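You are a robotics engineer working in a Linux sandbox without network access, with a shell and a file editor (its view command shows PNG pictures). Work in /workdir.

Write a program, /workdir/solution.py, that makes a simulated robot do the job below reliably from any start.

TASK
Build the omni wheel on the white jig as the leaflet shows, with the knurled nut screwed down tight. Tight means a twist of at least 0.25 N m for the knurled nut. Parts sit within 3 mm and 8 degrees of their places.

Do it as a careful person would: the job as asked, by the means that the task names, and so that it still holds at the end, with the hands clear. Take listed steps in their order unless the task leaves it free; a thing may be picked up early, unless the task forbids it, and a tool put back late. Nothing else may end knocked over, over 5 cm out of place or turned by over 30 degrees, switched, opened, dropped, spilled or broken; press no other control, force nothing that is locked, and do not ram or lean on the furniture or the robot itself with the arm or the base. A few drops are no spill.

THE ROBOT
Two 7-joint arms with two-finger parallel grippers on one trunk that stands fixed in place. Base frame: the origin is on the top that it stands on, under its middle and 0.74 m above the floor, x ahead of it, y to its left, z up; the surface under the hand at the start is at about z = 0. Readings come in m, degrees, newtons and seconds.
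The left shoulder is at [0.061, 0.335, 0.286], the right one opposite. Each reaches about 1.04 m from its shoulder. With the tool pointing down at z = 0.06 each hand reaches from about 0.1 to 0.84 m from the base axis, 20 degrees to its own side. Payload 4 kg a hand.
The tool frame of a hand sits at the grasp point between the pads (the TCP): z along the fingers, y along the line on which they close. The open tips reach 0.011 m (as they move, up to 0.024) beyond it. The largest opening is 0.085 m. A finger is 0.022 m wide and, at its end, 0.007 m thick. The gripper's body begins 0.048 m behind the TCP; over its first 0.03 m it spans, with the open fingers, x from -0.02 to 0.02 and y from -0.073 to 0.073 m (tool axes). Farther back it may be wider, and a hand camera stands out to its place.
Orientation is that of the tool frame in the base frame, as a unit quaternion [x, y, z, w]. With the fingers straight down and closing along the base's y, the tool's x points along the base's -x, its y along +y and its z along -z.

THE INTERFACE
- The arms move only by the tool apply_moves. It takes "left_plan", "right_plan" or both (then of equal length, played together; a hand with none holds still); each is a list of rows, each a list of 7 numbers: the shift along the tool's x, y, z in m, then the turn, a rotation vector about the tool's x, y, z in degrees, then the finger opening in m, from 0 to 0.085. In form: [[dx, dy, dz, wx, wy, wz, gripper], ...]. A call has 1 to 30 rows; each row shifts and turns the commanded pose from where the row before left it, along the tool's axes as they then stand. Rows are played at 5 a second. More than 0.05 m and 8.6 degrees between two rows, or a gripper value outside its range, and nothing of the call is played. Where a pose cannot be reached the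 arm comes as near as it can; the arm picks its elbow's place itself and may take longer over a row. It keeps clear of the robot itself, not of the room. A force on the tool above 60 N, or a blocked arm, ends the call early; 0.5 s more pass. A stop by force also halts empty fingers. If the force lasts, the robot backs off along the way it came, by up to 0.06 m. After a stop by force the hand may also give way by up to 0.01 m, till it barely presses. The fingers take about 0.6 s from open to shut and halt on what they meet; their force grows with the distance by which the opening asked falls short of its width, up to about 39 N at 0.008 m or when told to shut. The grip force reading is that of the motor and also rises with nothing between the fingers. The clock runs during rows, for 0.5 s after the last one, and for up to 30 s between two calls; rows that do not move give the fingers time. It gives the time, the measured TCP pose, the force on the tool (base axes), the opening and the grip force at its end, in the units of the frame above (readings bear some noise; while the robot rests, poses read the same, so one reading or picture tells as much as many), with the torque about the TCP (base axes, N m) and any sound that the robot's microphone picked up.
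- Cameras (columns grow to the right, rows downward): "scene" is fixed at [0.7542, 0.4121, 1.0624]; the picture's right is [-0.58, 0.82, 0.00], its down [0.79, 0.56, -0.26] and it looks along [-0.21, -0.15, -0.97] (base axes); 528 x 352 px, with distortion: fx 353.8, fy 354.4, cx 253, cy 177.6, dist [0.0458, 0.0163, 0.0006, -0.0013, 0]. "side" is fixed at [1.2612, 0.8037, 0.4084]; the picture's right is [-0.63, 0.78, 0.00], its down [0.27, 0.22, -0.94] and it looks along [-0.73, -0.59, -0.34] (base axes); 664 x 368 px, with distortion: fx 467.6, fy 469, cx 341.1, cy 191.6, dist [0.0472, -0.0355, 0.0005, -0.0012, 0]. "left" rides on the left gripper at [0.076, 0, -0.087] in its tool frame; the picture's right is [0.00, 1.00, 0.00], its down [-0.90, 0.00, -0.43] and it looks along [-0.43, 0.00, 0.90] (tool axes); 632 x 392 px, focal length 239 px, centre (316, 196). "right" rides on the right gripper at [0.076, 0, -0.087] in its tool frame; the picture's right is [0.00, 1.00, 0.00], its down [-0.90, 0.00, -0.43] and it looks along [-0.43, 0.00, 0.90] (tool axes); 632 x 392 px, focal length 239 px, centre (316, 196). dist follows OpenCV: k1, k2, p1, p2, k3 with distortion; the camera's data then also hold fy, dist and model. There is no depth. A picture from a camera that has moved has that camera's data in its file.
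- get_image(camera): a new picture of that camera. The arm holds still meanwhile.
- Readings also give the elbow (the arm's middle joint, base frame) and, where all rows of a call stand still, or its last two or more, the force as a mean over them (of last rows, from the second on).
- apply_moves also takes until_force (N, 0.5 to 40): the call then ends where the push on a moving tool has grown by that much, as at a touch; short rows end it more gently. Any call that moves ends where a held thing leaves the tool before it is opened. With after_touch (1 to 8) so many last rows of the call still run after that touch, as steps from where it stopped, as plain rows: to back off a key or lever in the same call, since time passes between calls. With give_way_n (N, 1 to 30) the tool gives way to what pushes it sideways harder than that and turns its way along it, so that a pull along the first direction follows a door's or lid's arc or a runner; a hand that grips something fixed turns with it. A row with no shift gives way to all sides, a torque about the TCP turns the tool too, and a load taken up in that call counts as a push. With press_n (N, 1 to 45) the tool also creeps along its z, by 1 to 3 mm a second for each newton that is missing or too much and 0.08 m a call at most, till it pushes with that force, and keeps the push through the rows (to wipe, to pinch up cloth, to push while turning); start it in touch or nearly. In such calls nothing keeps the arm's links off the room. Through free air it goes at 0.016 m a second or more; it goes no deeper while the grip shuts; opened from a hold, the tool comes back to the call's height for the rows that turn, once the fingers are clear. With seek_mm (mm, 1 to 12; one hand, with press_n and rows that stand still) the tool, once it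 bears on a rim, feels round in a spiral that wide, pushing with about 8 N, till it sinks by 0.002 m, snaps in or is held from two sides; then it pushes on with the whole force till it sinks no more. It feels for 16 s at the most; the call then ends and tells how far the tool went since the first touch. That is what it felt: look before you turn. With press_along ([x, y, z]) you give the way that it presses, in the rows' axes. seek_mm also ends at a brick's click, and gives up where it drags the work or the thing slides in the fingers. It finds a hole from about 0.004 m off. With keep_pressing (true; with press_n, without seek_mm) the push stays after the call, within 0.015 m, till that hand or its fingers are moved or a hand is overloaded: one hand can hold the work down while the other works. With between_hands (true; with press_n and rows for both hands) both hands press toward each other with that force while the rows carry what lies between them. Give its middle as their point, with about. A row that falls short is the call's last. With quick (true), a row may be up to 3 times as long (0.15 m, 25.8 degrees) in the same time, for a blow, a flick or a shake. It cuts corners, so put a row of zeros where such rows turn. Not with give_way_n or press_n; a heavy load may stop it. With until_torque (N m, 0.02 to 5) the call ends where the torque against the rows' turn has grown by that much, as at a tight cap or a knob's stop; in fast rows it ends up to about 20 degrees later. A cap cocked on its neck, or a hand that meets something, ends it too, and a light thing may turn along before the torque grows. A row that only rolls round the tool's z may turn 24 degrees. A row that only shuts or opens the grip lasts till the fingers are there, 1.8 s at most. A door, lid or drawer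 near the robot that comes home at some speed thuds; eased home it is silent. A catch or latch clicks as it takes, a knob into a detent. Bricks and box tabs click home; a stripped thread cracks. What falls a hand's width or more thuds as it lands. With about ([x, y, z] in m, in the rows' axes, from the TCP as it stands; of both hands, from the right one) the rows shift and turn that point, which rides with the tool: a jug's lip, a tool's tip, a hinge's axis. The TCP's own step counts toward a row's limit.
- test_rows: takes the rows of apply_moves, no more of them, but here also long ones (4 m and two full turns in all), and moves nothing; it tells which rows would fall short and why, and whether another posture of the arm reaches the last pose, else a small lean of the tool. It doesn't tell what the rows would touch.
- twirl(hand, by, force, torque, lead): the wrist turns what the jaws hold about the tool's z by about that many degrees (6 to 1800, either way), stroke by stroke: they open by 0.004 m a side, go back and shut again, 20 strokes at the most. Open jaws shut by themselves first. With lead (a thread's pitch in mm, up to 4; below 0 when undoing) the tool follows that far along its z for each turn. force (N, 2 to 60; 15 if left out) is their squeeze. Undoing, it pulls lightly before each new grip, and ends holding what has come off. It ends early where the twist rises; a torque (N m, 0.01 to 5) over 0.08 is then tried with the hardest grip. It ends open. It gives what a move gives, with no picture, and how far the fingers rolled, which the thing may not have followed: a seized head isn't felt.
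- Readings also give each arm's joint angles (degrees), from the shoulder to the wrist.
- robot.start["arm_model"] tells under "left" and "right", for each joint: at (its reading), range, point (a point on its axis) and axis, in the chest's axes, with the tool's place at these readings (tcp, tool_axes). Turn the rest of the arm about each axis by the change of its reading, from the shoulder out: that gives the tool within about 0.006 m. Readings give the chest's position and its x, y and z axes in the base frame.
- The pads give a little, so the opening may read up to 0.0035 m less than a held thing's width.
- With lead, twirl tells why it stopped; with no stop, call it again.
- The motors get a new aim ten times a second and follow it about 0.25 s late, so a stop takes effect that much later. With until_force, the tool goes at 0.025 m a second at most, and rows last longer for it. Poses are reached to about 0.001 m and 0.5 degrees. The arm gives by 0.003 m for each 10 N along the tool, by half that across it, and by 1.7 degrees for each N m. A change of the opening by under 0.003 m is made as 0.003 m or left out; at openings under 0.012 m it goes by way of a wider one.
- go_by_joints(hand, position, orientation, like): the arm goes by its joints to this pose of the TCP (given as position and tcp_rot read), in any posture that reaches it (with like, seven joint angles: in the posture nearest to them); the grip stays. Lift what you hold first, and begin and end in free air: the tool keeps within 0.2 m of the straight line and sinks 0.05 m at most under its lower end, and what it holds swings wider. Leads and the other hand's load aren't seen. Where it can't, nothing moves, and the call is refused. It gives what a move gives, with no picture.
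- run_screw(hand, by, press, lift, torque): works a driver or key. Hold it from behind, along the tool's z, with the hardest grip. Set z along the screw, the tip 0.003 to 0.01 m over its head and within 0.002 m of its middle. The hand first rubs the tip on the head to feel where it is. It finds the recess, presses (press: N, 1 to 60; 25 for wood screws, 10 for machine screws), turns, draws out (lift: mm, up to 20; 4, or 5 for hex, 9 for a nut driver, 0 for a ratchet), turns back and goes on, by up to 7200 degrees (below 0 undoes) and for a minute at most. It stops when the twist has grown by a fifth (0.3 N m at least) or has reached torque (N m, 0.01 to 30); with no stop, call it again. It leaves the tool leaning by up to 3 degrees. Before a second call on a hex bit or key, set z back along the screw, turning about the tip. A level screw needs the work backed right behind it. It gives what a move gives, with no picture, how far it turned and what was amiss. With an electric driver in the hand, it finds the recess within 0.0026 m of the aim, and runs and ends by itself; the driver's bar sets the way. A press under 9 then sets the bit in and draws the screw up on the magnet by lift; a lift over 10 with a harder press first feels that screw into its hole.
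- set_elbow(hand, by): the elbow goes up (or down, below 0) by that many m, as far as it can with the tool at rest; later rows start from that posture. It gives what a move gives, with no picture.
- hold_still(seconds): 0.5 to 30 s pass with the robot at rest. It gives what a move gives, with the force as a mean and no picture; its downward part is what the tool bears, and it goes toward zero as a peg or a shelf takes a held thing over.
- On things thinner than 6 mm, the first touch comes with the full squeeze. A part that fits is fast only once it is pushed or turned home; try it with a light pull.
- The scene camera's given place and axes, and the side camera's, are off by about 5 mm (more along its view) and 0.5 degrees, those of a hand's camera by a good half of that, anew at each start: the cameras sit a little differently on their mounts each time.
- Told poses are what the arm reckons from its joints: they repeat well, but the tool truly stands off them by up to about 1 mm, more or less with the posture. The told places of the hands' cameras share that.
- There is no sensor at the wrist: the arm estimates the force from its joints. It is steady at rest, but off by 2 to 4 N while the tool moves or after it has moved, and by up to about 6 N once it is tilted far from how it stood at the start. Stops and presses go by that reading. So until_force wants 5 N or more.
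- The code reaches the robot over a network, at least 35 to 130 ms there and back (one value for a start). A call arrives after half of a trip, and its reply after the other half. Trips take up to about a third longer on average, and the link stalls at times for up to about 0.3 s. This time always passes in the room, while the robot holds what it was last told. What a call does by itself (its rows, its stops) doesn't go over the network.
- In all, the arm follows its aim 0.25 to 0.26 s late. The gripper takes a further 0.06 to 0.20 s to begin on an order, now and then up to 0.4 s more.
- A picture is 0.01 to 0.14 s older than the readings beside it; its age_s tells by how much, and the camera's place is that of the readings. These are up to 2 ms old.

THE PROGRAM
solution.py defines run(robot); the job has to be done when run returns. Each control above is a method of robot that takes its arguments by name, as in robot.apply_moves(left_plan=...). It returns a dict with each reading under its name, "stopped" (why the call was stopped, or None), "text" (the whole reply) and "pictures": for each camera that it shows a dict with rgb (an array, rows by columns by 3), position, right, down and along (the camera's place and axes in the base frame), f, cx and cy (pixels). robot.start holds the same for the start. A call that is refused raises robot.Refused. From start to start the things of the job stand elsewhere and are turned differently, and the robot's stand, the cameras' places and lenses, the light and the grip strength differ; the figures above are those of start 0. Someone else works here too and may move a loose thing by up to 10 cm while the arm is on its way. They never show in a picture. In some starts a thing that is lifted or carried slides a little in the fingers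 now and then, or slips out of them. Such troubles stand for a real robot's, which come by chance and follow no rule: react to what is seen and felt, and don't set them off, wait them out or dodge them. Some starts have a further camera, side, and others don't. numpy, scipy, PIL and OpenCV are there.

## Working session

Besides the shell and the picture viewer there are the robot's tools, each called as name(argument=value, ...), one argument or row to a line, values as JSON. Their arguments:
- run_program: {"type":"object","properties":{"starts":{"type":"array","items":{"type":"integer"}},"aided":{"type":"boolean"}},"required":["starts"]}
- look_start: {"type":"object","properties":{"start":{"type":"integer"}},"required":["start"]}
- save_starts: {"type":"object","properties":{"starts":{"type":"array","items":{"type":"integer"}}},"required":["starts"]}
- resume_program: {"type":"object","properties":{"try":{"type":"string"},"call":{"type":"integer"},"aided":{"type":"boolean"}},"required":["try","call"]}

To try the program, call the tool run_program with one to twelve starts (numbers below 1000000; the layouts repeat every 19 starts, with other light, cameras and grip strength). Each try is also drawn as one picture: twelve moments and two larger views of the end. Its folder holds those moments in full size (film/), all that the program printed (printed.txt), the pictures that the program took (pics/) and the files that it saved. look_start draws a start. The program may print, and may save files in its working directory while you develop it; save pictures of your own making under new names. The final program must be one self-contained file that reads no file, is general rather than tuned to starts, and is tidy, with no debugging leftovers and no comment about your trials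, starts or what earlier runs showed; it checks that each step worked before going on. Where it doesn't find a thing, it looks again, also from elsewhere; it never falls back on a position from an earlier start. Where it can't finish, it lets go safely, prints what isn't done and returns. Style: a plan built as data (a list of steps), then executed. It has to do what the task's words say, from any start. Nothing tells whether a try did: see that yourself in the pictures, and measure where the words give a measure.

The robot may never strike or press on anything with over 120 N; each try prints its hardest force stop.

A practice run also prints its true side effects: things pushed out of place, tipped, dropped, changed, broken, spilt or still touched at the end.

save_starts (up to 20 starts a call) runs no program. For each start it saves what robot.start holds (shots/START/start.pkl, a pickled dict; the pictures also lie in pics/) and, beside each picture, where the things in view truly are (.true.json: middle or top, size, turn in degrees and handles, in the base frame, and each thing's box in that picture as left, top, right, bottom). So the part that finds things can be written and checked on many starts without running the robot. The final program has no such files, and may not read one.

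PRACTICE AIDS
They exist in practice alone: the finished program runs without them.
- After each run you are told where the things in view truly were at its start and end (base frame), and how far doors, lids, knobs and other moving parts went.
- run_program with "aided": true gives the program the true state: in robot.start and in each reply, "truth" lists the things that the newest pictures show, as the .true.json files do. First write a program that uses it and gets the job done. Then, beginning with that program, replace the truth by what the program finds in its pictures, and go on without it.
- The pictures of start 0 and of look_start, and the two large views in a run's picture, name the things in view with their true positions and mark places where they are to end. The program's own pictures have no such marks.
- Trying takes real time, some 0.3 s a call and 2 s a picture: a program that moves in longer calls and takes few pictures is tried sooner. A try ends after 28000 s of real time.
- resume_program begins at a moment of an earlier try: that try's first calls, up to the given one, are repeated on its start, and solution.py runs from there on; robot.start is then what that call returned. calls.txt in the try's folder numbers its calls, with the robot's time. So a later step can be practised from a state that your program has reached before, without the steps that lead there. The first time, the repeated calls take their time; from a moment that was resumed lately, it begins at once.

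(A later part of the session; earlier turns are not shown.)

run_program(
  starts=[1011,2,3,12,7,13,104,109],
  aided=true,
)

```text
start 1011: the program ran to its end; ended at 745 s after 354 calls; force stops 0; side effects: none; picture: runs/052_start1011/film.png
truly, at the start (base frame, m): hub plate middle [0.503, 0.341, 0.031], turned 59.0 degrees; middle plate middle [0.725, 0.113, 0.013], turned 28.0 degrees; cover plate middle [0.915, 0.222, 0.004], turned -118.0 degrees; thrust washer middle [0.576, 0.137, 0.004], turned 31.0 degrees; wheel roller middle [0.365, 0.259, 0.018], turned 180.0 degrees; wheel roller middle [0.312, 0.259, 0.018], turned 180.0 degrees; wheel roller middle [0.261, 0.259, 0.018], turned 180.0 degrees; wheel roller middle [0.208, 0.259, 0.018], turned 180.0 degrees; wheel roller middle [0.156, 0.259, 0.018], turned 180.0 degrees; wheel roller middle [0.365, 0.175, 0.018], turned 180.0 degrees; wheel roller middle [0.312, 0.175, 0.018], turned 180.0 degrees; wheel roller middle [0.261, 0.175, 0.018], turned 180.0 degrees; wheel roller middle [0.208, 0.175, 0.018], turned 180.0 degrees; wheel roller middle [0.156, 0.175, 0.018], turned 180.0 degrees; knurled nut middle [0.649, 0.298, 0.007], turned 40.0 degrees; leaflet middle [0.547, -0.131, 0.133], turned -170.0 degrees
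truly, at the end (base frame, m): hub plate middle [0.504, 0.201, 0.051], turned 36.0 degrees; middle plate middle [0.725, 0.113, 0.013], turned 28.0 degrees; cover plate middle [0.915, 0.222, 0.004], turned -118.0 degrees; thrust washer middle [0.576, 0.137, 0.004], turned 31.0 degrees; wheel roller middle [0.49, 0.25, 0.028], turned 108.0 degrees; wheel roller middle [0.49, 0.144, 0.013], turned -173.0 degrees; wheel roller middle [0.261, 0.259, 0.018], turned 180.0 degrees; wheel roller middle [0.208, 0.259, 0.018], turned 180.0 degrees; wheel roller middle [0.156, 0.259, 0.018], turned 180.0 degrees; wheel roller middle [0.546, 0.231, 0.028], turned -143.0 degrees; wheel roller middle [0.455, 0.201, 0.028], turned -180.0 degrees; wheel roller middle [0.261, 0.175, 0.018], turned 180.0 degrees; wheel roller middle [0.208, 0.175, 0.018], turned 180.0 degrees; wheel roller middle [0.156, 0.175, 0.018], turned 180.0 degrees; knurled nut middle [0.649, 0.298, 0.007], turned 40.0 degrees; leaflet middle [0.547, -0.131, 0.133], turned -170.0 degrees
hub plate on the jig: the part slipped out of the fingers
roller 1 in the hub plate: the part slipped out of the fingers
roller 2 in the hub plate: the part slipped out of the fingers
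roller 4 in the hub plate: the part slipped out of the fingers
roller 4 in the hub plate: the roller can't be reached
roller 4 in the hub plate: the roller can't be reached
roller 4 in the hub plate: the roller can't be reached
roller 4 in the hub plate: the roller can't be reached
roller 4 in the hub plate: the roller can't be reached
roller 4 in the hub plate: the roller can't be reached
roller 4 in the hub plate: the roller can't be reached
roller 4 in the hub plate: the roller can't be reached
Not done: roller 4 in the hub plate; roller 5 in the hub plate; middle plate on the hub; roller 1 in the middle plate; roller 2 in the middle plate; roller 3 in the middle plate; roller 4 in the middle plate; roller 5 in the middle plate; cover plate on the middle plate; washer on the stud; nut started on the stud; nut screwed down tight.

start 2: the program ran to its end; ended at 1404 s after 785 calls; force stops 0; side effects: none; picture: runs/052_start2/film.png
truly, at the start (base frame, m): hub plate middle [0.646, 0.263, 0.031], turned -103.0 degrees; middle plate middle [0.521, 0.053, 0.013], turned -45.0 degrees; cover plate middle [0.964, 0.194, 0.004], turned -64.0 degrees; thrust washer middle [0.757, 0.035, 0.004], turned -76.0 degrees; wheel roller middle [0.365, 0.259, 0.018], turned 180.0 degrees; wheel roller middle [0.312, 0.259, 0.018], turned 180.0 degrees; wheel roller middle [0.261, 0.259, 0.018], turned 180.0 degrees; wheel roller middle [0.208, 0.259, 0.018], turned 180.0 degrees; wheel roller middle [0.156, 0.259, 0.018], turned 180.0 degrees; wheel roller middle [0.365, 0.175, 0.018], turned 180.0 degrees; wheel roller middle [0.312, 0.175, 0.018], turned 180.0 degrees; wheel roller middle [0.261, 0.175, 0.018], turned 180.0 degrees; wheel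 roller middle [0.208, 0.175, 0.018], turned 180.0 degrees; wheel roller middle [0.156, 0.175, 0.018], turned 180.0 degrees; knurled nut middle [0.904, 0.069, 0.007], turned 93.0 degrees; leaflet middle [0.478, -0.182, 0.133], turned -172.0 degrees
truly, at the end (base frame, m): hub plate middle [0.506, 0.204, 0.051], turned -108.0 degrees; middle plate middle [0.505, 0.202, 0.044], turned -36.0 degrees; cover plate middle [0.964, 0.194, 0.004], turned -64.0 degrees; thrust washer middle [0.757, 0.035, 0.004], turned -76.0 degrees; wheel roller middle [0.546, 0.232, 0.028], turned 37.0 degrees; wheel roller middle [0.455, 0.202, 0.028], turned -180.0 degrees; wheel roller middle [0.521, 0.25, 0.053], turned -108.0 degrees; wheel roller middle [0.465, 0.172, 0.053], turned 36.0 degrees; wheel roller middle [0.197, 0.256, 0.017], turned -99.0 degrees; wheel roller middle [0.49, 0.154, 0.028], turned 72.0 degrees; wheel roller middle [0.49, 0.249, 0.028], turned 108.0 degrees; wheel roller middle [0.546, 0.173, 0.028], turned 144.0 degrees; wheel roller middle [0.464, 0.232, 0.053], turned -36.0 degrees; wheel roller middle [0.522, 0.154, 0.053], turned -72.0 degrees; knurled nut middle [0.904, 0.069, 0.007], turned 93.0 degrees; leaflet middle [0.478, -0.182, 0.133], turned -172.0 degrees
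hub plate on the jig: the part slipped out of the fingers
roller 1 in the hub plate: the part slipped out of the fingers
roller 2 in the hub plate: the part slipped out of the fingers
roller 3 in the hub plate: the part slipped out of the fingers
roller 5 in the hub plate: the part slipped out of the fingers
middle plate on the hub: the part slipped out of the fingers
middle plate on the hub: the middle isn't where it was
roller 1 in the middle plate: the part slipped out of the fingers
roller 2 in the middle plate: the part slipped out of the fingers
roller 2 in the middle plate: the roller isn't where it was
roller 3 in the middle plate: the part slipped out of the fingers
roller 4 in the middle plate: the part slipped out of the fingers
roller 5 in the middle plate: the part slipped out of the fingers
roller 5 in the middle plate: the fingers didn't close on the roller
roller 5 in the middle plate: the fingers didn't close on the roller
roller 5 in the middle plate: the fingers didn't close on the roller
roller 5 in the middle plate: the fingers didn't close on the roller
roller 5 in the middle plate: the fingers didn't close on the roller
roller 5 in the middle plate: the fingers didn't close on the roller
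roller 5 in the middle plate: the fingers didn't close on the roller
roller 5 in the middle plate: the part slipped out of the fingers
Not done: roller 5 in the middle plate; cover plate on the middle plate; washer on the stud; nut started on the stud; nut screwed down tight.

start 3: the program ran to its end; ended at 1484 s after 793 calls; force stops 0; side effects: none; picture: runs/052_start3/film.png
truly, at the start (base frame, m): hub plate middle [0.237, -0.143, 0.031], turned 112.0 degrees; middle plate middle [0.488, -0.077, 0.013], turned -155.0 degrees; cover plate middle [0.252, -0.309, 0.004], turned -82.0 degrees; thrust washer middle [0.461, -0.293, 0.004], turned 56.0 degrees; wheel roller middle [0.636, -0.259, 0.018], turned 0.0 degrees; wheel roller middle [0.688, -0.259, 0.018], turned 0.0 degrees; wheel roller middle [0.74, -0.259, 0.018], turned 0.0 degrees; wheel roller middle [0.792, -0.259, 0.018], turned 0.0 degrees; wheel roller middle [0.844, -0.259, 0.018], turned 0.0 degrees; wheel roller middle [0.636, -0.175, 0.018], turned 0.0 degrees; wheel roller middle [0.688, -0.175, 0.018], turned 0.0 degrees; wheel roller middle [0.74, -0.175, 0.018], turned 0.0 degrees; wheel roller middle [0.792, -0.175, 0.018], turned 0.0 degrees; wheel roller middle [0.844, -0.175, 0.018], turned 0.0 degrees; knurled nut middle [0.077, -0.169, 0.007], turned -2.0 degrees; leaflet middle [0.514, 0.158, 0.133], turned -1.0 degrees
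truly, at the end (base frame, m): hub plate middle [0.496, -0.203, 0.051], turned 141.0 degrees; middle plate middle [0.495, -0.202, 0.044], turned -146.0 degrees; cover plate middle [0.496, -0.204, 0.06], turned -74.0 degrees; thrust washer middle [0.495, -0.203, 0.068], turned -117.0 degrees; wheel roller middle [0.453, -0.23, 0.028], turned -146.0 degrees; wheel roller middle [0.455, -0.171, 0.028], turned -39.0 degrees; wheel roller middle [0.537, -0.174, 0.053], turned 34.0 degrees; wheel roller middle [0.445, -0.2, 0.053], turned -2.0 degrees; wheel roller middle [0.535, -0.233, 0.053], turned 142.0 degrees; wheel roller middle [0.546, -0.204, 0.028], turned -3.0 degrees; wheel roller middle [0.513, -0.155, 0.028], turned 69.0 degrees; wheel roller middle [0.508, -0.25, 0.028], turned -74.0 degrees; wheel roller middle [0.482, -0.154, 0.053], turned 106.0 degrees; wheel roller middle [0.478, -0.249, 0.053], turned -110.0 degrees; knurled nut middle [0.495, -0.202, 0.079], turned 82.0 degrees; leaflet middle [0.514, 0.158, 0.133], turned -1.0 degrees
hub plate on the jig: the part slipped out of the fingers
roller 2 in the hub plate: the part slipped out of the fingers
roller 4 in the hub plate: the part slipped out of the fingers
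middle plate on the hub: the part slipped out of the fingers
roller 1 in the middle plate: the part slipped out of the fingers
roller 1 in the middle plate: the roller isn't where it was
roller 2 in the middle plate: the part slipped out of the fingers
roller 3 in the middle plate: the part slipped out of the fingers
roller 5 in the middle plate: the part slipped out of the fingers
cover plate on the middle plate: the part slipped out of the fingers
washer on the stud: the part slipped out of the fingers
nut started on the stud: the part slipped out of the fingers
The wheel is built and its nut is tight.

start 12: the program ran to its end; ended at 1856 s after 1082 calls; force stops 0; side effects: none; picture: runs/052_start12/film.png
truly, at the start (base frame, m): hub plate middle [0.607, 0.298, 0.031], turned 103.0 degrees; middle plate middle [0.694, 0.077, 0.013], turned 145.0 degrees; cover plate middle [0.878, 0.244, 0.004], turned 11.0 degrees; thrust washer middle [1.0, 0.28, 0.004], turned -118.0 degrees; wheel roller middle [0.415, 0.259, 0.018], turned 180.0 degrees; wheel roller middle [0.362, 0.259, 0.018], turned 180.0 degrees; wheel roller middle [0.311, 0.259, 0.018], turned 180.0 degrees; wheel roller middle [0.258, 0.259, 0.018], turned 180.0 degrees; wheel roller middle [0.206, 0.259, 0.018], turned 180.0 degrees; wheel roller middle [0.415, 0.175, 0.018], turned 180.0 degrees; wheel roller middle [0.362, 0.175, 0.018], turned 180.0 degrees; wheel roller middle [0.311, 0.175, 0.018], turned 180.0 degrees; wheel roller middle [0.258, 0.175, 0.018], turned 180.0 degrees; wheel roller middle [0.206, 0.175, 0.018], turned 180.0 degrees; knurled nut middle [0.764, 0.219, 0.007], turned -83.0 degrees; leaflet middle [0.466, -0.166, 0.133], turned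 172.0 degrees
truly, at the end (base frame, m): hub plate middle [0.555, 0.2, 0.051], turned 108.0 degrees; middle plate middle [0.551, 0.04, 0.013], turned 93.0 degrees; cover plate middle [0.878, 0.244, 0.004], turned 11.0 degrees; thrust washer middle [1.0, 0.28, 0.004], turned -118.0 degrees; wheel roller middle [0.539, 0.25, 0.028], turned 109.0 degrees; wheel roller middle [0.539, 0.154, 0.028], turned 72.0 degrees; wheel roller middle [0.686, 0.191, 0.012], turned 147.0 degrees; wheel roller middle [0.258, 0.259, 0.018], turned 180.0 degrees; wheel roller middle [0.206, 0.259, 0.018], turned 180.0 degrees; wheel roller middle [0.596, 0.232, 0.028], turned -144.0 degrees; wheel roller middle [0.505, 0.202, 0.028], turned 0.0 degrees; wheel roller middle [0.575, 0.158, 0.043], turned 105.0 degrees; wheel roller middle [0.258, 0.175, 0.018], turned 180.0 degrees; wheel roller middle [0.206, 0.175, 0.018], turned 180.0 degrees; knurled nut middle [0.764, 0.219, 0.007], turned -83.0 degrees; leaflet middle [0.466, -0.166, 0.133], turned 172.0 degrees
hub plate on the jig: the part slipped out of the fingers
roller 2 in the hub plate: the part slipped out of the fingers
roller 3 in the hub plate: the part slipped out of the fingers
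roller 4 in the hub plate: the part slipped out of the fingers
roller 5 in the hub plate: the part slipped out of the fingers
roller 5 in the hub plate: the hand didn't get where it was sent
roller 5 in the hub plate: the hand didn't get where it was sent
roller 5 in the hub plate: the hand didn't get where it was sent
middle plate on the hub: the part slipped out of the fingers
middle plate on the hub: the middle doesn't go in
middle plate on the hub: the middle doesn't go in
middle plate on the hub: the middle doesn't go in
middle plate on the hub: the middle doesn't go in
middle plate on the hub: the middle doesn't go in
middle plate on the hub: the middle doesn't go in
middle plate on the hub: the middle doesn't go in
middle plate on the hub: the middle doesn't go in
Not done: middle plate on the hub; roller 1 in the middle plate; roller 2 in the middle plate; roller 3 in the middle plate; roller 4 in the middle plate; roller 5 in the middle plate; cover plate on the middle plate; washer on the stud; nut started on the stud; nut screwed down tight.

start 7: the program ran to its end; ended at 1607 s after 881 calls; force stops 0; side effects: om roller9 on the floor; picture: runs/052_start7/film.png
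truly, at the start (base frame, m): hub plate middle [0.413, -0.312, 0.031], turned -61.0 degrees; middle plate middle [0.416, -0.117, 0.013], turned 86.0 degrees; cover plate middle [0.006, -0.162, 0.004], turned -140.0 degrees; thrust washer middle [0.215, -0.333, 0.004], turned -114.0 degrees; wheel roller middle [0.636, -0.259, 0.018], turned 0.0 degrees; wheel roller middle [0.689, -0.259, 0.018], turned 0.0 degrees; wheel roller middle [0.74, -0.259, 0.018], turned 0.0 degrees; wheel roller middle [0.793, -0.259, 0.018], turned 0.0 degrees; wheel roller middle [0.845, -0.259, 0.018], turned 0.0 degrees; wheel roller middle [0.636, -0.175, 0.018], turned 0.0 degrees; wheel roller middle [0.689, -0.175, 0.018], turned 0.0 degrees; wheel roller middle [0.74, -0.175, 0.018], turned 0.0 degrees; wheel roller middle [0.793, -0.175, 0.018], turned 0.0 degrees; wheel roller middle [0.845, -0.175, 0.018], turned 0.0 degrees; knurled nut middle [0.16, -0.074, 0.007], turned -54.0 degrees; leaflet middle [0.463, 0.094, 0.133], turned -2.0 degrees
truly, at the end (base frame, m): hub plate middle [0.494, -0.2, 0.051], turned -72.0 degrees; middle plate middle [0.495, -0.202, 0.044], turned 72.0 degrees; cover plate middle [0.006, -0.162, 0.004], turned -140.0 degrees; thrust washer middle [0.215, -0.333, 0.004], turned -114.0 degrees; wheel roller middle [0.51, -0.154, 0.028], turned -108.0 degrees; wheel roller middle [0.454, -0.232, 0.028], turned -143.0 degrees; wheel roller middle [0.536, -0.172, 0.053], turned 36.0 degrees; wheel roller middle [0.445, -0.202, 0.053], turned 0.0 degrees; wheel roller middle [0.48, -0.25, 0.053], turned -108.0 degrees; wheel roller middle [0.545, -0.201, 0.028], turned 0.0 degrees; wheel roller middle [0.454, -0.173, 0.028], turned 145.0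 degrees; wheel roller middle [0.511, -0.25, 0.028], turned -72.0 degrees; wheel roller middle [0.479, -0.153, 0.053], turned 108.0 degrees; wheel roller middle [0.438, 0.296, -0.728], turned -176.0 degrees; knurled nut middle [0.16, -0.074, 0.007], turned -54.0 degrees; leaflet middle [0.463, 0.094, 0.133], turned -2.0 degrees
hub plate on the jig: the fingers didn't close on the middle
hub plate on the jig: the part slipped out of the fingers
roller 1 in the hub plate: the part slipped out of the fingers
roller 2 in the hub plate: the part slipped out of the fingers
roller 4 in the hub plate: the part slipped out of the fingers
roller 5 in the hub plate: the part slipped out of the fingers
middle plate on the hub: the part slipped out of the fingers
roller 1 in the middle plate: the part slipped out of the fingers
roller 1 in the middle plate: the roller doesn't stay put
roller 4 in the middle plate: the part slipped out of the fingers
roller 5 in the middle plate: no roller is found that can be taken
roller 5 in the middle plate: no roller is found that can be taken
roller 5 in the middle plate: no roller is found that can be taken
roller 5 in the middle plate: no roller is found that can be taken
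roller 5 in the middle plate: no roller is found that can be taken
roller 5 in the middle plate: no roller is found that can be taken
roller 5 in the middle plate: no roller is found that can be taken
roller 5 in the middle plate: no roller is found that can be taken
roller 5 in the middle plate: no roller is found that can be taken
Not done: roller 5 in the middle plate; cover plate on the middle plate; washer on the stud; nut started on the stud; nut screwed down tight.

start 13: the program ran to its end; ended at 1532 s after 805 calls; force stops 0; side effects: none; picture: runs/052_start13/film.png
truly, at the start (base frame, m): hub plate middle [0.559, 0.294, 0.031], turned -67.0 degrees; middle plate middle [0.752, 0.318, 0.013], turned 147.0 degrees; cover plate middle [0.95, 0.169, 0.004], turned -29.0 degrees; thrust washer middle [0.542, 0.12, 0.004], turned 124.0 degrees; wheel roller middle [0.365, 0.259, 0.018], turned 180.0 degrees; wheel roller middle [0.312, 0.259, 0.018], turned 180.0 degrees; wheel roller middle [0.261, 0.259, 0.018], turned 180.0 degrees; wheel roller middle [0.208, 0.259, 0.018], turned 180.0 degrees; wheel roller middle [0.156, 0.259, 0.018], turned 180.0 degrees; wheel roller middle [0.365, 0.175, 0.018], turned 180.0 degrees; wheel roller middle [0.312, 0.175, 0.018], turned 180.0 degrees; wheel roller middle [0.261, 0.175, 0.018], turned 180.0 degrees; wheel roller middle [0.208, 0.175, 0.018], turned 180.0 degrees; wheel roller middle [0.156, 0.175, 0.018], turned 180.0 degrees; knurled nut middle [0.788, -0.059, 0.007], turned 102.0 degrees; leaflet middle [0.494, -0.047, 0.133], turned -173.0 degrees
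truly, at the end (base frame, m): hub plate middle [0.503, 0.203, 0.051], turned -36.0 degrees; middle plate middle [0.505, 0.202, 0.044], turned 179.0 degrees; cover plate middle [0.503, 0.202, 0.06], turned 180.0 degrees; thrust washer middle [0.505, 0.202, 0.068], turned 124.0 degrees; wheel roller middle [0.49, 0.25, 0.028], turned -72.0 degrees; wheel roller middle [0.489, 0.154, 0.028], turned 71.0 degrees; wheel roller middle [0.521, 0.249, 0.053], turned 71.0 degrees; wheel roller middle [0.464, 0.173, 0.053], turned -145.0 degrees; wheel roller middle [0.555, 0.201, 0.053], turned -1.0 degrees; wheel roller middle [0.546, 0.231, 0.028], turned -145.0 degrees; wheel roller middle [0.455, 0.202, 0.028], turned 180.0 degrees; wheel roller middle [0.545, 0.172, 0.028], turned -36.0 degrees; wheel roller middle [0.465, 0.232, 0.053], turned 143.0 degrees; wheel roller middle [0.52, 0.154, 0.053], turned 108.0 degrees; knurled nut middle [0.505, 0.202, 0.079], turned 127.0 degrees; leaflet middle [0.493, -0.051, 0.133], turned -173.0 degrees
hub plate on the jig: the part slipped out of the fingers
roller 1 in the hub plate: the part slipped out of the fingers
roller 5 in the hub plate: the part slipped out of the fingers
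roller 5 in the hub plate: the fingers didn't close on the roller
middle plate on the hub: the part slipped out of the fingers
roller 2 in the middle plate: the part slipped out of the fingers
roller 2 in the middle plate: the fingers didn't close on the roller
roller 3 in the middle plate: the part slipped out of the fingers
roller 4 in the middle plate: the part slipped out of the fingers
roller 4 in the middle plate: the roller doesn't stay put
roller 5 in the middle plate: the part slipped out of the fingers
cover plate on the middle plate: the part slipped out of the fingers
washer on the stud: the part slipped out of the fingers
nut started on the stud: the part slipped out of the fingers
nut started on the stud: the part slipped out of the fingers
The wheel is built and its nut is tight.

start 104: the program ran to its end; ended at 1530 s after 810 calls; force stops 0; side effects: none; picture: runs/052_start104/film.png
truly, at the start (base frame, m): hub plate middle [0.552, 0.298, 0.031], turned 125.0 degrees; middle plate middle [0.554, 0.104, 0.013], turned 144.0 degrees; cover plate middle [0.881, 0.071, 0.004], turned -172.0 degrees; thrust washer middle [0.715, 0.081, 0.004], turned -119.0 degrees; wheel roller middle [0.365, 0.259, 0.018], turned 180.0 degrees; wheel roller middle [0.312, 0.259, 0.018], turned 180.0 degrees; wheel roller middle [0.261, 0.259, 0.018], turned 180.0 degrees; wheel roller middle [0.208, 0.259, 0.018], turned 180.0 degrees; wheel roller middle [0.156, 0.259, 0.018], turned 180.0 degrees; wheel roller middle [0.365, 0.175, 0.018], turned 180.0 degrees; wheel roller middle [0.312, 0.175, 0.018], turned 180.0 degrees; wheel roller middle [0.261, 0.175, 0.018], turned 180.0 degrees; wheel roller middle [0.208, 0.175,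 0.018], turned 180.0 degrees; wheel roller middle [0.156, 0.175, 0.018], turned 180.0 degrees; knurled nut middle [0.975, 0.208, 0.007], turned 95.0 degrees; leaflet middle [0.525, -0.152, 0.133], turned -171.0 degrees
truly, at the end (base frame, m): hub plate middle [0.509, 0.178, 0.054], turned 107.0 degrees; middle plate middle [0.509, 0.183, 0.048], turned 180.0 degrees; cover plate middle [0.508, 0.176, 0.063], turned 179.0 degrees; thrust washer middle [0.511, 0.173, 0.07], turned -114.0 degrees; wheel roller middle [0.494, 0.233, 0.055], turned -73.0 degrees; wheel roller middle [0.49, 0.146, 0.014], turned -115.0 degrees; wheel roller middle [0.527, 0.222, 0.075], turned -115.0 degrees; wheel roller middle [0.467, 0.153, 0.047], turned 32.0 degrees; wheel roller middle [0.56, 0.179, 0.051], turned 165.0 degrees; wheel roller middle [0.549, 0.216, 0.042], turned -134.0 degrees; wheel roller middle [0.457, 0.19, 0.038], turned -175.0 degrees; wheel roller middle [0.547, 0.163, 0.017], turned 150.0 degrees; wheel roller middle [0.47, 0.206, 0.072], turned -30.0 degrees; wheel roller middle [0.523, 0.136, 0.034], turned -76.0 degrees; knurled nut middle [0.511, 0.168, 0.08], turned -120.0 degrees; leaflet middle [0.525, -0.152, 0.133], turned -171.0 degrees
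hub plate on the jig: the part slipped out of the fingers
roller 2 in the hub plate: the part slipped out of the fingers
roller 3 in the hub plate: the part slipped out of the fingers
roller 4 in the hub plate: the part slipped out of the fingers
middle plate on the hub: the part slipped out of the fingers
roller 4 in the middle plate: the part slipped out of the fingers
cover plate on the middle plate: the part slipped out of the fingers
washer on the stud: the part slipped out of the fingers
nut started on the stud: the part slipped out of the fingers
nut screwed down tight: the nut isn't where it was
nut screwed down tight: the nut isn't where it was
nut screwed down tight: the nut isn't where it was
nut screwed down tight: the nut isn't where it was
nut screwed down tight: the nut isn't where it was
nut screwed down tight: the nut isn't where it was
nut screwed down tight: the nut isn't where it was
nut screwed down tight: the nut isn't where it was
nut screwed down tight: the nut isn't where it was
Not done: nut screwed down tight.

start 109: the program ran to its end; ended at 1601 s after 883 calls; force stops 0; side effects: none; picture: runs/052_start109/film.png
truly, at the start (base frame, m): hub plate middle [0.583, 0.274, 0.031], turned -127.0 degrees; middle plate middle [0.73, 0.038, 0.013], turned -6.0 degrees; cover plate middle [0.788, 0.257, 0.004], turned 63.0 degrees; thrust washer middle [0.951, 0.2, 0.004], turned -111.0 degrees; wheel roller middle [0.365, 0.259, 0.018], turned 180.0 degrees; wheel roller middle [0.312, 0.259, 0.018], turned 180.0 degrees; wheel roller middle [0.261, 0.259, 0.018], turned 180.0 degrees; wheel roller middle [0.208, 0.259, 0.018], turned 180.0 degrees; wheel roller middle [0.156, 0.259, 0.018], turned 180.0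 degrees; wheel roller middle [0.365, 0.175, 0.018], turned 180.0 degrees; wheel roller middle [0.312, 0.175, 0.018], turned 180.0 degrees; wheel roller middle [0.261, 0.175, 0.018], turned 180.0 degrees; wheel roller middle [0.208, 0.175, 0.018], turned 180.0 degrees; wheel roller middle [0.156, 0.175, 0.018], turned 180.0 degrees; knurled nut middle [1.01, 0.292, 0.007], turned -164.0 degrees; leaflet middle [0.397, -0.102, 0.133], turned 165.0 degrees
truly, at the end (base frame, m): hub plate middle [0.506, 0.204, 0.051], turned -110.0 degrees; middle plate middle [0.505, 0.202, 0.044], turned -38.0 degrees; cover plate middle [0.506, 0.203, 0.06], turned 33.0 degrees; thrust washer middle [0.504, 0.202, 0.068], turned -132.0 degrees; wheel roller middle [0.492, 0.25, 0.028], turned 106.0 degrees; wheel roller middle [0.488, 0.155, 0.028], turned -110.0 degrees; wheel roller middle [0.522, 0.249, 0.053], turned -110.0 degrees; wheel roller middle [0.463, 0.174, 0.053], turned 33.0 degrees; wheel roller middle [0.555, 0.2, 0.053], turned 178.0 degrees; wheel roller middle [0.547, 0.23, 0.028], turned -146.0 degrees; wheel roller middle [0.455, 0.204, 0.028], turned 178.0 degrees; wheel roller middle [0.544, 0.171, 0.028], turned 142.0 degrees; wheel roller middle [0.465, 0.233, 0.053], turned -38.0 degrees; wheel roller middle [0.518, 0.153, 0.053], turned -75.0 degrees; knurled nut middle [0.505, 0.202, 0.079], turned -34.0 degrees; leaflet middle [0.397, -0.102, 0.133], turned 165.0 degrees
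hub plate on the jig: the part slipped out of the fingers
roller 1 in the hub plate: the part slipped out of the fingers
roller 1 in the hub plate: the roller isn't where it was
roller 5 in the hub plate: the part slipped out of the fingers
middle plate on the hub: the part slipped out of the fingers
roller 1 in the middle plate: the part slipped out of the fingers
roller 3 in the middle plate: the part slipped out of the fingers
roller 4 in the middle plate: the part slipped out of the fingers
cover plate on the middle plate: the part slipped out of the fingers
washer on the stud: the part slipped out of the fingers
nut started on the stud: the part slipped out of the fingers
The wheel is built and its nut is tight.
```

```bash
cd /workdir; awk '/STEP nut started/{f=1} f' runs/052_start104/log.txt | grep -v "  id \|leaflet" | cut -c1-200 | head -70
```

```text
STEP nut started on the stud 1086.9
  v140 measure nut [975.5 208.3   0.1] yaw 0.0 d [0.1 0.5 0.1 0.  0.  0. ] q 0.75 n 141
    down 0.008  err [-0.1  0.  -0.7] F [0.9, 2.0, 1.2] w 0.0547 g 0.0 t 1093.6 
    down 0.0  err [0.5 0.  0.1] F [-1.2, 2.1, 1.2] w 0.0547 g 0.1 t 1094.6 
    gripped nut (42, 1) err [ 0.5  0.1 -0. ] F [-1.5, 1.4, 2.0] w 0.0376 g 22.5 t 1095.9 [  7  80 -14  29  32  32 -26]
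  v141 held nut [730.  206.   40.4] yaw -3.3 d [ 0.7 -0.1 -0.3 -0.1 -0.7 -0.1] q 0.71 n 94
  v141 wide nut [729.8 205.9  44.1] yaw -3.3 d [ 2.8  0.  -3.3  0.   1.5 -0. ] q 0.78 n 104
    lower 7  err [ 0.3 -0.6  0. ] F [0.1, 0.1, 1.4] w 0.0376 g 22.0 t 1105.3 
    lower 3  err [-0.1  0.2 -0.3] F [-2.2, 0.7, 0.2] w 0.0376 g 21.5 t 1106.5 
    lower 0  err [0.1 0.  0.4] F [-0.2, 2.0, 1.1] w 0.0376 g 22.0 t 1107.4 
    let go nut  err [ 0.1 -0.1  0.3] F [-0.7, 0.5, -0.5] w 0.0485 g 0.1 t 1108.6 [ 32  55  27 103  26 -18 -49]
  v142 measure nut [729.5 205.2  -0. ] yaw -3.1 d [-0.5  0.2 -0.   0.   0.   0. ] q 0.65 n 137
    down 0.008  err [ 0.1 -0.4  0.7] F [0.1, 1.1, 1.4] w 0.0543 g 0.1 t 1116.8 
    down 0.0  err [-0.2 -0.5  0.7] F [1.1, 1.3, 1.7] w 0.0543 g 0.0 t 1117.7 
    gripped nut (0, 0) err [-0.1 -0.4  0.5] F [0.0, 0.6, 1.3] w 0.0376 g 21.7 t 1119.4 [  7  68 -12  44  12  69 -13]
  v143 heldU nut [729.2 205.3  53.9] yaw -3.0 d [-1.   0.1 -0.3  0.3 -0.1 -0.1] q 0.38 n 188
  v143 wideU nut [734.5 204.6  57.9] yaw -3.1 d [ 3.3  0.6 -4.4  0.  -8.4  0. ] q 0.48 n 180
  v143 held nut [730.3 205.   39.5] yaw -3.1 d [ 0.1  0.4 -0.1  0.  -0.3 -0. ] q 0.66 n 100
  v143 wide nut [730.3 205.1  39.5] yaw -3.1 d [ 0.1  0.3 -0.1  0.  -0.2  0. ] q 0.66 n 102
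INJECT late nut at [0.495 0.207 0.107] off 11
    None [0.4952 0.2065 0.1356] 0.0 1130.3
nut started on the stud: the part slipped out of the fingers
survey ['nut'] []
survey ['nut'] []
survey ['nut'] []
  TRUTH nut {(0.482, 0.219, 0.074, 84.0, 39)} survey []
  FALLEN 154 nut mid [482.4 218.6  73.4] yaw -33 tilt 39 q 0.69 close 3 known False
  v155 measure nut [486.2 216.9  67.8] yaw -32.7 d [-0.3  0.6 -0.1  0.   0.   0. ] q 0.71 n 150
    down 0.008  err [-0.2 -0.2 -0. ] F [0.9, 1.0, 1.8] w 0.054 g 0.2 t 1190.3 
    down 0.0  err [ 0.6  0.7 -0.2] F [1.2, -1.4, 0.2] w 0.054 g 0.1 t 1191.3 
    gripped nut (1, 1) err [ 0.1  0.2 -0. ] F [0.7, -1.3, 1.1] w 0.038 g 21.8 t 1192.5 [ 12  32  -3 107   3  41  15]
  v156 held nut [489.4 341.4  39.8] yaw -16.6 d [-0.8 -0.8  0.6 -0.5  0.5  0.9] q 0.77 n 124
  v156 wide nut [489.4 341.3  39.8] yaw -16.5 d [-0.7 -0.6  0.6  0.   0.4  0.3] q 0.73 n 126
    lower 7  err [-0.1 -0.5 -0.2] F [0.1, -1.5, -1.0] w 0.038 g 21.8 t 1203.1 
    lower 3  err [ 0.2 -0.1  0.1] F [0.2, -0.1, -0.6] w 0.038 g 21.6 t 1204.1 
    lower 0  err [ 0.4 -0.2 -0.2] F [-0.7, 0.2, -0.2] w 0.038 g 22.2 t 1205.0 
    let go nut  err [0.1 0.2 0.1] F [0.2, -0.1, 1.1] w 0.0485 g 0.0 t 1206.4 [ 7 65  6 63  3 91 11]
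  v157 measure nut [491.1 339.7   0. ] yaw -16.0 d [ 1.2 -0.   0.   0.   0.   0. ] q 0.69 n 137
    down 0.008  err [ 0.2 -0.3  0.3] F [-0.2, 0.5, 0.0] w 0.0532 g 0.0 t 1214.1 
    down 0.0  err [-0.5 -0.3 -0. ] F [0.7, 0.8, 1.8] w 0.0532 g 0.0 t 1215.1 
    gripped nut (0, 0) err [-0.4 -0.3  0.1] F [0.1, 1.0, 1.2] w 0.0376 g 21.9 t 1216.4 [ -1  40   1 109  -1  31  19]
  v158 heldU nut [489.8 339.7  54.4] yaw -15.9 d [-1.4  0.3  0.4  0.1  1.4 -0.1] q 0.50 n 188
  v158 wideU nut [494.1 338.3  57.6] yaw -16.0 d [ 1.9  0.5 -2.9  0.  -9.1  0. ] q 0.53 n 184
  v158 held nut [491.3 339.   40.5] yaw -15.9 d [ 0.1  0.5  0.1  0.1 -0.2 -0. ] q 0.70 n 100
  v158 wide nut [490.7 339.5  39.6] yaw -16.0 d [-0.3  0.3  1.   0.  -3.2  0. ] q 0.67 n 104
  v159 held nut [470.8 207.4  96.3] yaw -10.3 d [ 0.1  0.5  0.   0.1 -0.1 -0. ] q 0.67 n 100
  v159 wide nut [470.7 207.5  96.1] yaw -10.3 d [-0.   0.3  0.2  0.  -0.1 -0. ] q 0.67 n 101
  v159 measure hub [505.5 201.4  19.5] yaw 35.6 d [ 0.3 -0.2 -0.   0.  -0.   0.9] q 0.68 n 125
   nut touches at [-0.51937762 -0.00681866  1.0276314 ]
    twirl 360 0.45 [None, 1250.7, 360.0, 3, [1.8, -0.8, 0.2]]
  v160 measure nut [504.9 201.7  80.7] yaw 35.6 d [-0.3  0.6  0.2 -0.1 -0.2  0. ] q 0.75 n 129
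   seat miss [-0.3   0.56  0.15]
STEP nut screwed down tight 1253.4
  v161 measure nut [505.  201.4  80.7] yaw 0.0 d [ 0.1 -0.3  0.   0.   0.   0. ] q 0.72 n 134
    down 0.008  err [ 0.5 -0.6 -0.6] F [1.1, -0.3, 0.5] w 0.054 g 0.1 t 1259.3 
    down 0.0  err [ 0.2 -0.4 -0.5] F [-0.7, 0.7, 2.5] w 0.054 g 0.1 t 1260.3 
    twirl 720 0.45 [None, 1320.6, 720.0, 6, [0.3, 0.7, 0.0]]
  v162 measure nut [505.  201.8  77.2] yaw 0.0 d [-0.   0.4  0.   0.   0.   0. ] q 0.72 n 134
    down 0.008  err [0.  0.3 0. ] F [-0.8, -0.5, 0.7] w 0.0532 g 0.0 t 1326.8 
    down 0.0  err [0.6 0.2 0.4] F [-0.2, 0.4, 1.5] w 0.0532 g 0.0 t 1327.7 
    twirl 720 0.45 [None, 1387.4, 720.0, 6, [-0.1, 0.2, 1.6]]
  v163 measure nut [505.2 201.6  73.7] yaw 0.0 d [ 0.2 -0.2  0.   0.   0.   0. ] q 0.71 n 130
    down 0.008  err [ 0.1 -0.3 -0.1] F [0.4, 0.6, 1.6] w 0.0543 g 0.1 t 1393.9 
    down 0.0  err [0.1 0.2 0.2] F [0.3, -0.9, 1.5] w 0.0543 g 0.0 t 1394.9 
    twirl 720 0.45 ['the grip shut on nothing', 1456.2, 409.0, 6, [0.1, 1.2, -0.7]]
  v164 measure nut [506.7 201.4  71.5] yaw 0.0 d [ 1.5 -0.1  0.   0.   0.   0. ] q 0.28 n 127
      rejected
nut screwed down tight: the nut isn't where it was
  v165 measure nut [504.3 202.3  71.5] yaw 0.0 d [-0.9  0.7  0.   0.   0.   0. ] q 0.18 n 129
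      rejected
```

```bash
cd /workdir; for s in 1011 2 3 12 7 13 104 109; do echo "=== $s"; grep -E "INJECT|TRUTH|FALLEN" runs/052_start$s/log.txt | cut -c1-130 | sed 's/INJECT late/INJ/; s/array//g' | awk '!seen[$0]++' | grep -v "unknown \[\] loose" | head -44; done
```

```text
=== 1011
INJ hub at [0.506 0.23  0.059] off 28
  TRUTH hub {(0.51, 0.261, 0.042, 41.0, 12)} survey []
  FALLEN 21 hub mid [511.6 261.9  41.7] yaw 113 tilt 12 q 0.68 close 3 known False
INJ roller at [0.365 0.175 0.112] off 143
INJ roller at [0.465 0.252 0.069] off 65
INJ roller at [0.477 0.161 0.072] off 50
  FALLEN 54 roller mid [546.6 231.3  26.4] yaw -143 tilt 27 q 0.56 close 3 known True
  FALLEN 65 roller mid [490.  250.4  27.3] yaw -72 tilt 10 q 0.64 close 3 known True
  FALLEN 76 roller mid [490.  250.6  26. ] yaw 98 tilt 52 q 0.64 close 3 known True
  FALLEN 87 roller mid [490.1 250.4  26.6] yaw 109 tilt 8 q 0.64 close 3 known True
=== 2
INJ hub at [0.504 0.202 0.055] off 1
  TRUTH hub {(0.506, 0.204, 0.051, -108.0, 0)} survey []
  FALLEN 21 hub mid [504.9 201.9  51. ] yaw -108 tilt 0 q 0.70 close 3 known False
INJ roller at [0.546 0.232 0.118] off 51
INJ roller at [0.49  0.251 0.098] off 51
  TRUTH roller unknown [(0.49, 0.251, 0.028, -73.0, 90)] loose 8/9
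  FALLEN 41 roller mid [490.1 250.5  27.8] yaw 106 tilt 1 q 0.69 close 3 known False
INJ roller at [0.455 0.204 0.073] off 50
  TRUTH roller unknown [(0.455, 0.203, 0.028, 178.0, 90)] loose 7/8
  FALLEN 54 roller mid [454.5 202.9  27.2] yaw -2 tilt 4 q 0.69 close 3 known False
INJ roller at [0.545 0.172 0.073] off 51
  TRUTH roller unknown [(0.546, 0.171, 0.028, 143.0, 90)] loose 5/6
  FALLEN 70 roller mid [545.8 171.5  27.8] yaw 155 tilt 40 q 0.50 close 3 known False
INJ middle at [0.521 0.107 0.115] off 96
  TRUTH middle {(0.521, 0.103, 0.033, -42.0, 20)} survey [([522.,  96.,   0.])]
  TRUTH middle {(0.521, 0.103, 0.033, -42.0, 20)} survey [([520.,  95.,   0.])]
  FALLEN 82 middle mid [520.3 103.5  32.7] yaw 100 tilt 20 q 0.63 close 3 known False
INJ roller at [0.413 0.254 0.093] off 105
INJ roller at [0.455 0.23  0.096] off 57
  TRUTH roller unknown [(0.458, 0.232, 0.063, -60.0, 76)] loose 4/4
  TRUTH roller unknown [(0.457, 0.232, 0.063, -57.0, 77)] loose 4/4
  FALLEN 107 roller mid [456.7 231.5  63.5] yaw -43 tilt 13 q 0.61 close 3 known False
INJ roller at [0.46  0.173 0.097] off 53
  TRUTH roller unknown [(0.466, 0.173, 0.06, 56.0, 109)] loose 2/3
  FALLEN 124 roller mid [466.1 173.2  60.5] yaw -155 tilt 23 q 0.55 close 3 known False
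INJ roller at [0.501 0.155 0.117] off 47
  TRUTH roller unknown [(0.501, 0.155, 0.068, -76.0, 90)] loose 1/2
  FALLEN 141 roller mid [500.8 154.4  67.9] yaw -77 tilt 44 q 0.53 close 3 known False
INJ roller at [0.319 0.235 0.132] off 189
  FALLEN 152 roller mid [124.7 319.8  25. ] yaw -118 tilt 17 q 0.10 close 0 known False
  FALLEN 160 roller mid [122.3 323.3  25.6] yaw 54 tilt 43 q 0.13 close 0 known False
  FALLEN 168 roller mid [129.3 313.   31.7] yaw 160 tilt 82 q 0.13 close 0 known False
  FALLEN 176 roller mid [138.6 320.6  41.3] yaw -167 tilt 53 q 0.11 close 0 known False
=== 3
INJ hub at [ 0.453 -0.192  0.051] off 44
  TRUTH hub {(0.43, -0.184, 0.042, 139.0, 11)} survey [([ 436., -184.,    0.])]
INJ roller at [ 0.54  -0.152  0.07 ] off 68
INJ roller at [ 0.454 -0.231  0.124] off 51
  TRUTH roller unknown [(0.454, -0.231, 0.028, -145.0, 90)] loose 6/7
  FALLEN 46 roller mid [ 454.8 -231.5   27.7] yaw 36 tilt 1 q 0.70 close 3 known False
INJ middle at [ 0.464 -0.156  0.116] off 56
  TRUTH middle {(0.453, -0.132, 0.038, -143.0, 26)} survey []
  FALLEN 62 middle mid [ 453.4 -132.2   37.8] yaw 72 tilt 26 q 0.66 close 3 known False
INJ roller at [ 0.546 -0.177  0.096] off 56
  TRUTH roller unknown [(0.538, -0.175, 0.061, 57.0, 69)] loose 5/5
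  FALLEN 78 roller mid [ 538.7 -175.6   61. ] yaw -119 tilt 54 q 0.57 close 3 known False
INJ roller at [ 0.48  -0.155  0.112] off 50
  TRUTH roller unknown [(0.481, -0.158, 0.058, 108.0, 90)] loose 3/4
  FALLEN 95 roller mid [ 481.4 -158.7   58.6] yaw 107 tilt 7 q 0.56 close 3 known False
INJ roller at [ 0.445 -0.201  0.132] off 51
  TRUTH roller unknown [(0.446, -0.201, 0.055, -9.0, 83)] loose 2/3
  FALLEN 110 roller mid [ 445.9 -201.7   54.8] yaw -172 tilt 20 q 0.56 close 3 known False
INJ roller at [ 0.537 -0.232  0.098] off 51
  TRUTH roller unknown [(0.536, -0.232, 0.053, 143.0, 90)] loose 0/1
  FALLEN 126 roller mid [ 536.7 -232.8   52.7] yaw -37 tilt 40 q 0.60 close 3 known False
INJ cover at [ 0.447 -0.238  0.097] off 60
  TRUTH cover {(0.392, -0.268, 0.008, -75.0, 4)} survey [([ 390., -266.,    0.])]
INJ washer at [ 0.466 -0.261  0.096] off 65
  TRUTH washer {(0.454, -0.304, 0.004, -114.0, 180)} survey [([ 455., -304.,    0.])]
INJ nut at [ 0.443 -0.216  0.091] off 54
  TRUTH nut {(0.442, -0.216, 0.071, -12.0, 3)} survey []
  FALLEN 158 nut mid [ 442.1 -216.4   71.6] yaw 126 tilt 3 q 0.65 close 3 known False
=== 12
INJ hub at [0.593 0.274 0.058] off 82
  TRUTH hub {(0.593, 0.275, 0.035, 104.0, 3)} survey [([592., 275.,   0.])]
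INJ roller at [0.528 0.25  0.071] off 55
INJ roller at [0.498 0.199 0.071] off 56
  TRUTH roller unknown [(0.505, 0.202, 0.028, 0.0, 90)] loose 7/8
  FALLEN 39 roller mid [503.4 201.1  24.9] yaw 0 tilt 0 q 0.66 close 3 known False
INJ roller at [0.361 0.258 0.071] off 201
INJ roller at [0.555 0.173 0.117] off 29
  TRUTH roller unknown [(0.567, 0.169, 0.043, 139.0, 94)] loose 5/6
  FALLEN 59 roller mid [594.7 230.9  24.6] yaw 35 tilt 69 q 0.57 close 3 known True
  TRUTH roller unknown [(0.566, 0.168, 0.043, 137.0, 94)] loose 5/6
  FALLEN 77 roller mid [595.  230.2  24.7] yaw -145 tilt 2 q 0.63 close 3 known True
  TRUTH roller unknown [(0.566, 0.169, 0.043, 136.0, 94)] loose 5/6
  FALLEN 95 roller mid [595.1 230.4  24.9] yaw -145 tilt 8 q 0.58 close 3 known True
  FALLEN 113 roller mid [595.1 230.2  24.9] yaw -145 tilt 9 q 0.60 close 3 known True
INJ middle at [0.692 0.075 0.074] off 187
  TRUTH middle {(0.691, 0.076, 0.013, 145.0, 0)} survey [([689.,  76.,   0.])]
  TRUTH middle {(0.552, 0.041, 0.013, 92.0, 0)} survey [([550.,  41.,   0.])]
  FALLEN 131 middle mid [550.4  40.5  10. ] yaw -124 tilt 0 q 0.58 close 3 known True
  TRUTH middle {(0.551, 0.04, 0.013, 91.0, 0)} survey [([549.,  40.,   0.])]
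  TRUTH middle {(0.551, 0.039, 0.013, 91.0, 0)} survey [([549.,  40.,   0.])]
  FALLEN 152 middle mid [549.   39.   10.2] yaw 163 tilt 0 q 0.60 close 3 known True
  TRUTH middle {(0.551, 0.04, 0.013, 92.0, 0)} survey [([549.,  40.,   0.])]
  TRUTH middle {(0.551, 0.039, 0.013, 92.0, 0)} survey [([550.,  39.,   0.])]
  FALLEN 173 middle mid [549.5  38.4  10.2] yaw 20 tilt 0 q 0.59 close 3 known True
  TRUTH middle {(0.552, 0.04, 0.013, 93.0, 0)} survey [([550.,  40.,   0.])]
  TRUTH middle {(0.551, 0.04, 0.013, 92.0, 0)} survey [([549.,  41.,   0.])]
  FALLEN 194 middle mid [548.8  39.9   9.7] yaw -125 tilt 0 q 0.59 close 3 known True
=== 7
  TRUTH hub {(0.413, -0.312, 0.031, -61.0, 0)} survey [([ 414., -314.,    0.])]
INJ hub at [ 0.483 -0.217  0.058] off 19
  TRUTH hub {(0.48, -0.26, 0.042, -75.0, 12)} survey []
  FALLEN 25 hub mid [ 480.1 -261.    41.9] yaw -75 tilt 12 q 0.75 close 3 known False
INJ roller at [ 0.565 -0.195  0.069] off 71
INJ roller at [ 0.534 -0.152  0.071] off 63
INJ roller at [ 0.462 -0.238  0.072] off 49
INJ roller at [ 0.553 -0.236  0.087] off 67
INJ middle at [ 0.425 -0.201  0.093] off 70
  TRUTH middle {(0.417, -0.202, 0.038, 72.0, 27)} survey []
  FALLEN 75 middle mid [ 417.3 -202.    38.7] yaw -2 tilt 27 q 0.68 close 3 known False
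INJ roller at [ 0.721 -0.251  0.061] off 232
  FALLEN 92 roller mid [ 792.3 -257.9   18.8] yaw 48 tilt 53 q 0.61 close 0 known True
INJ roller at [ 0.502 -0.244  0.116] off 43
  TRUTH roller unknown [(0.505, -0.244, 0.068, -102.0, 90)] loose 1/2
  FALLEN 117 roller mid [ 555.8 -447.9   45.5] yaw -99 tilt 27 q 0.08 close 3 known False
  TRUTH roller unknown [(0.438, 0.296, -0.728, -176.0, 90)] loose 0/1
  FALLEN 135 roller mid [ 503.2 -460.4  103.4] yaw 89 tilt 4 q 0.12 close 3 known False
  FALLEN 150 roller mid [ 603.  -442.2   19.7] yaw -67 tilt 5 q 0.04 close 3 known False
  FALLEN 165 roller mid [ 467.3 -477.2   56.8] yaw 90 tilt 24 q 0.11 close 3 known False
  FALLEN 180 roller mid [ 618.4 -412.6    1.1] yaw 90 tilt 21 q 0.14 close 3 known False
  FALLEN 195 roller mid [ 600.3 -451.8   18. ] yaw -20 tilt 3 q 0.05 close 3 known False
  FALLEN 210 roller mid [ 610.7 -412.3    3.3] yaw -87 tilt 6 q 0.15 close 3 known False
  FALLEN 225 roller mid [ 504.4 -461.4  100.4] yaw 86 tilt 23 q 0.13 close 3 known False
  FALLEN 240 roller mid [ 598.9 -463.4   23.8] yaw -98 tilt 9 q 0.06 close 3 known False
=== 13
INJ hub at [0.505 0.202 0.059] off 1
  TRUTH hub {(0.504, 0.203, 0.051, -36.0, 0)} survey []
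  FALLEN 21 hub mid [504.9 201.9  51. ] yaw -108 tilt 0 q 0.61 close 3 known False
INJ roller at [0.546 0.232 0.071] off 51
  TRUTH roller unknown [(0.546, 0.232, 0.028, -143.0, 90)] loose 9/10
  FALLEN 34 roller mid [546.  231.8  27.5] yaw 37 tilt 34 q 0.67 close 3 known False
INJ roller at [0.501 0.174 0.118] off 28
  FALLEN 57 roller mid [545.3 232.1  26.9] yaw 34 tilt 17 q 0.56 close 3 known True
INJ middle at [0.626 0.237 0.115] off 127
  TRUTH middle {(0.628, 0.263, 0.013, -145.0, 0)} survey [([628., 263.,   0.])]
INJ roller at [0.38  0.213 0.083] off 126
  FALLEN 81 roller mid [369.1 253.6  16.1] yaw -78 tilt 8 q 0.64 close 3 known True
INJ roller at [0.45  0.177 0.093] off 60
INJ roller at [0.331 0.164 0.116] off 178
  FALLEN 104 roller mid [ 44.  340.1  17. ] yaw 94 tilt 0 q 0.02 close 0 known False
INJ roller at [0.556 0.202 0.126] off 51
  TRUTH roller unknown [(0.556, 0.202, 0.053, 0.0, 90)] loose 0/1
  FALLEN 121 roller mid [555.7 201.9  52.2] yaw -0 tilt 8 q 0.48 close 3 known False
INJ cover at [0.567 0.204 0.112] off 63
  TRUTH cover {(0.671, 0.217, 0.004, -135.0, 180)} survey [([673., 218.,   0.])]
INJ washer at [0.508 0.174 0.111] off 28
  TRUTH washer {(0.508, 0.174, 0.068, 121.0, 1)} survey []
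  FALLEN 143 washer mid [508.  173.7  67.9] yaw 63 tilt 1 q 0.77 close 3 known False
  TRUTH nut {(0.674, 0.117, 0.007, 105.0, 0)} survey [([673., 118.,   0.])]
INJ nut at [0.561 0.151 0.09 ] off 76
  TRUTH nut {(0.674, 0.106, 0.007, 2.0, 0)} survey [([673., 107.,   0.])]
  FALLEN 160 nut mid [503.7 199.5  66.6] yaw 91 tilt 28 q 0.45 close 3 known True
=== 104
INJ hub at [0.538 0.273 0.059] off 78
  TRUTH hub {(0.54, 0.269, 0.042, 123.0, 11)} survey [([537., 266.,   0.])]
INJ roller at [0.49  0.25  0.073] off 51
  TRUTH roller unknown [(0.49, 0.25, 0.028, -72.0, 90)] loose 8/9
  FALLEN 36 roller mid [301.5 456.9  26.6] yaw -178 tilt 35 q 0.09 close 3 known False
INJ roller at [0.45  0.201 0.073] off 55
  TRUTH roller unknown [(0.454, 0.202, 0.028, 179.0, 90)] loose 7/8
  FALLEN 50 roller mid [454.3 202.1  26.8] yaw -1 tilt 2 q 0.76 close 3 known False
INJ roller at [0.485 0.155 0.072] off 51
  TRUTH roller unknown [(0.489, 0.154, 0.035, -117.0, 71)] loose 6/7
  FALLEN 63 roller mid [488.6 153.9  34.9] yaw 70 tilt 20 q 0.68 close 3 known False
INJ middle at [0.512 0.205 0.116] off 7
  TRUTH middle {(0.507, 0.207, 0.07, 174.0, 22)} survey []
  FALLEN 83 middle mid [507.4 206.4  70. ] yaw -39 tilt 22 q 0.72 close 3 known False
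INJ roller at [0.521 0.152 0.116] off 52
  TRUTH roller unknown [(0.52, 0.154, 0.053, -73.0, 90)] loose 1/2
  FALLEN 109 roller mid [520.6 153.   52.4] yaw 107 tilt 28 q 0.67 close 3 known False
INJ cover at [0.46  0.202 0.111] off 45
  TRUTH cover {(0.432, 0.204, 0.047, 174.0, 49)} survey []
  FALLEN 127 cover mid [433.5 203.6  48.2] yaw 174 tilt 49 q 0.78 close 3 known False
INJ washer at [0.666 0.105 0.11 ] off 188
  TRUTH washer {(0.666, 0.105, 0.004, -117.0, 0)} survey [([666., 104.,   0.])]
INJ nut at [0.495 0.207 0.107] off 11
  TRUTH nut {(0.482, 0.219, 0.074, 84.0, 39)} survey []
  FALLEN 154 nut mid [482.4 218.6  73.4] yaw -33 tilt 39 q 0.69 close 3 known False
=== 109
INJ hub at [0.526 0.221 0.058] off 28
  TRUTH hub {(0.538, 0.254, 0.042, -117.0, 11)} survey []
  FALLEN 21 hub mid [537.2 251.8  42. ] yaw 99 tilt 11 q 0.55 close 3 known False
INJ roller at [0.547 0.231 0.119] off 51
  TRUTH roller unknown [(0.55, 0.234, 0.034, -108.0, 67)] loose 10/10
  FALLEN 37 roller mid [550.1 234.2  33.6] yaw 49 tilt 25 q 0.58 close 3 known False
INJ roller at [0.291 0.175 0.132] off 216
INJ middle at [0.456 0.237 0.093] off 60
  TRUTH middle {(0.441, 0.256, 0.037, -32.0, 24)} survey []
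  FALLEN 73 middle mid [441.3 255.9  36.4] yaw 41 tilt 24 q 0.57 close 3 known False
INJ roller at [0.496 0.251 0.097] off 50
INJ roller at [0.37  0.204 0.082] off 135
INJ roller at [0.466 0.156 0.116] off 60
INJ cover at [0.501 0.239 0.111] off 37
  TRUTH cover {(0.502, 0.312, 0.033, 56.0, 32)} survey []
  FALLEN 121 cover mid [500.5 310.   33.3] yaw 56 tilt 32 q 0.61 close 3 known False
INJ washer at [0.547 0.213 0.111] off 43
  TRUTH washer {(0.547, 0.212, 0.068, -121.0, 1)} survey []
  FALLEN 143 washer mid [547.1 212.4  67.7] yaw 114 tilt 1 q 0.76 close 3 known False
INJ nut at [0.729 0.294 0.069] off 243
  TRUTH nut {(0.727, 0.294, 0.007, -169.0, 0)} survey [([727., 295.,   0.])]
```

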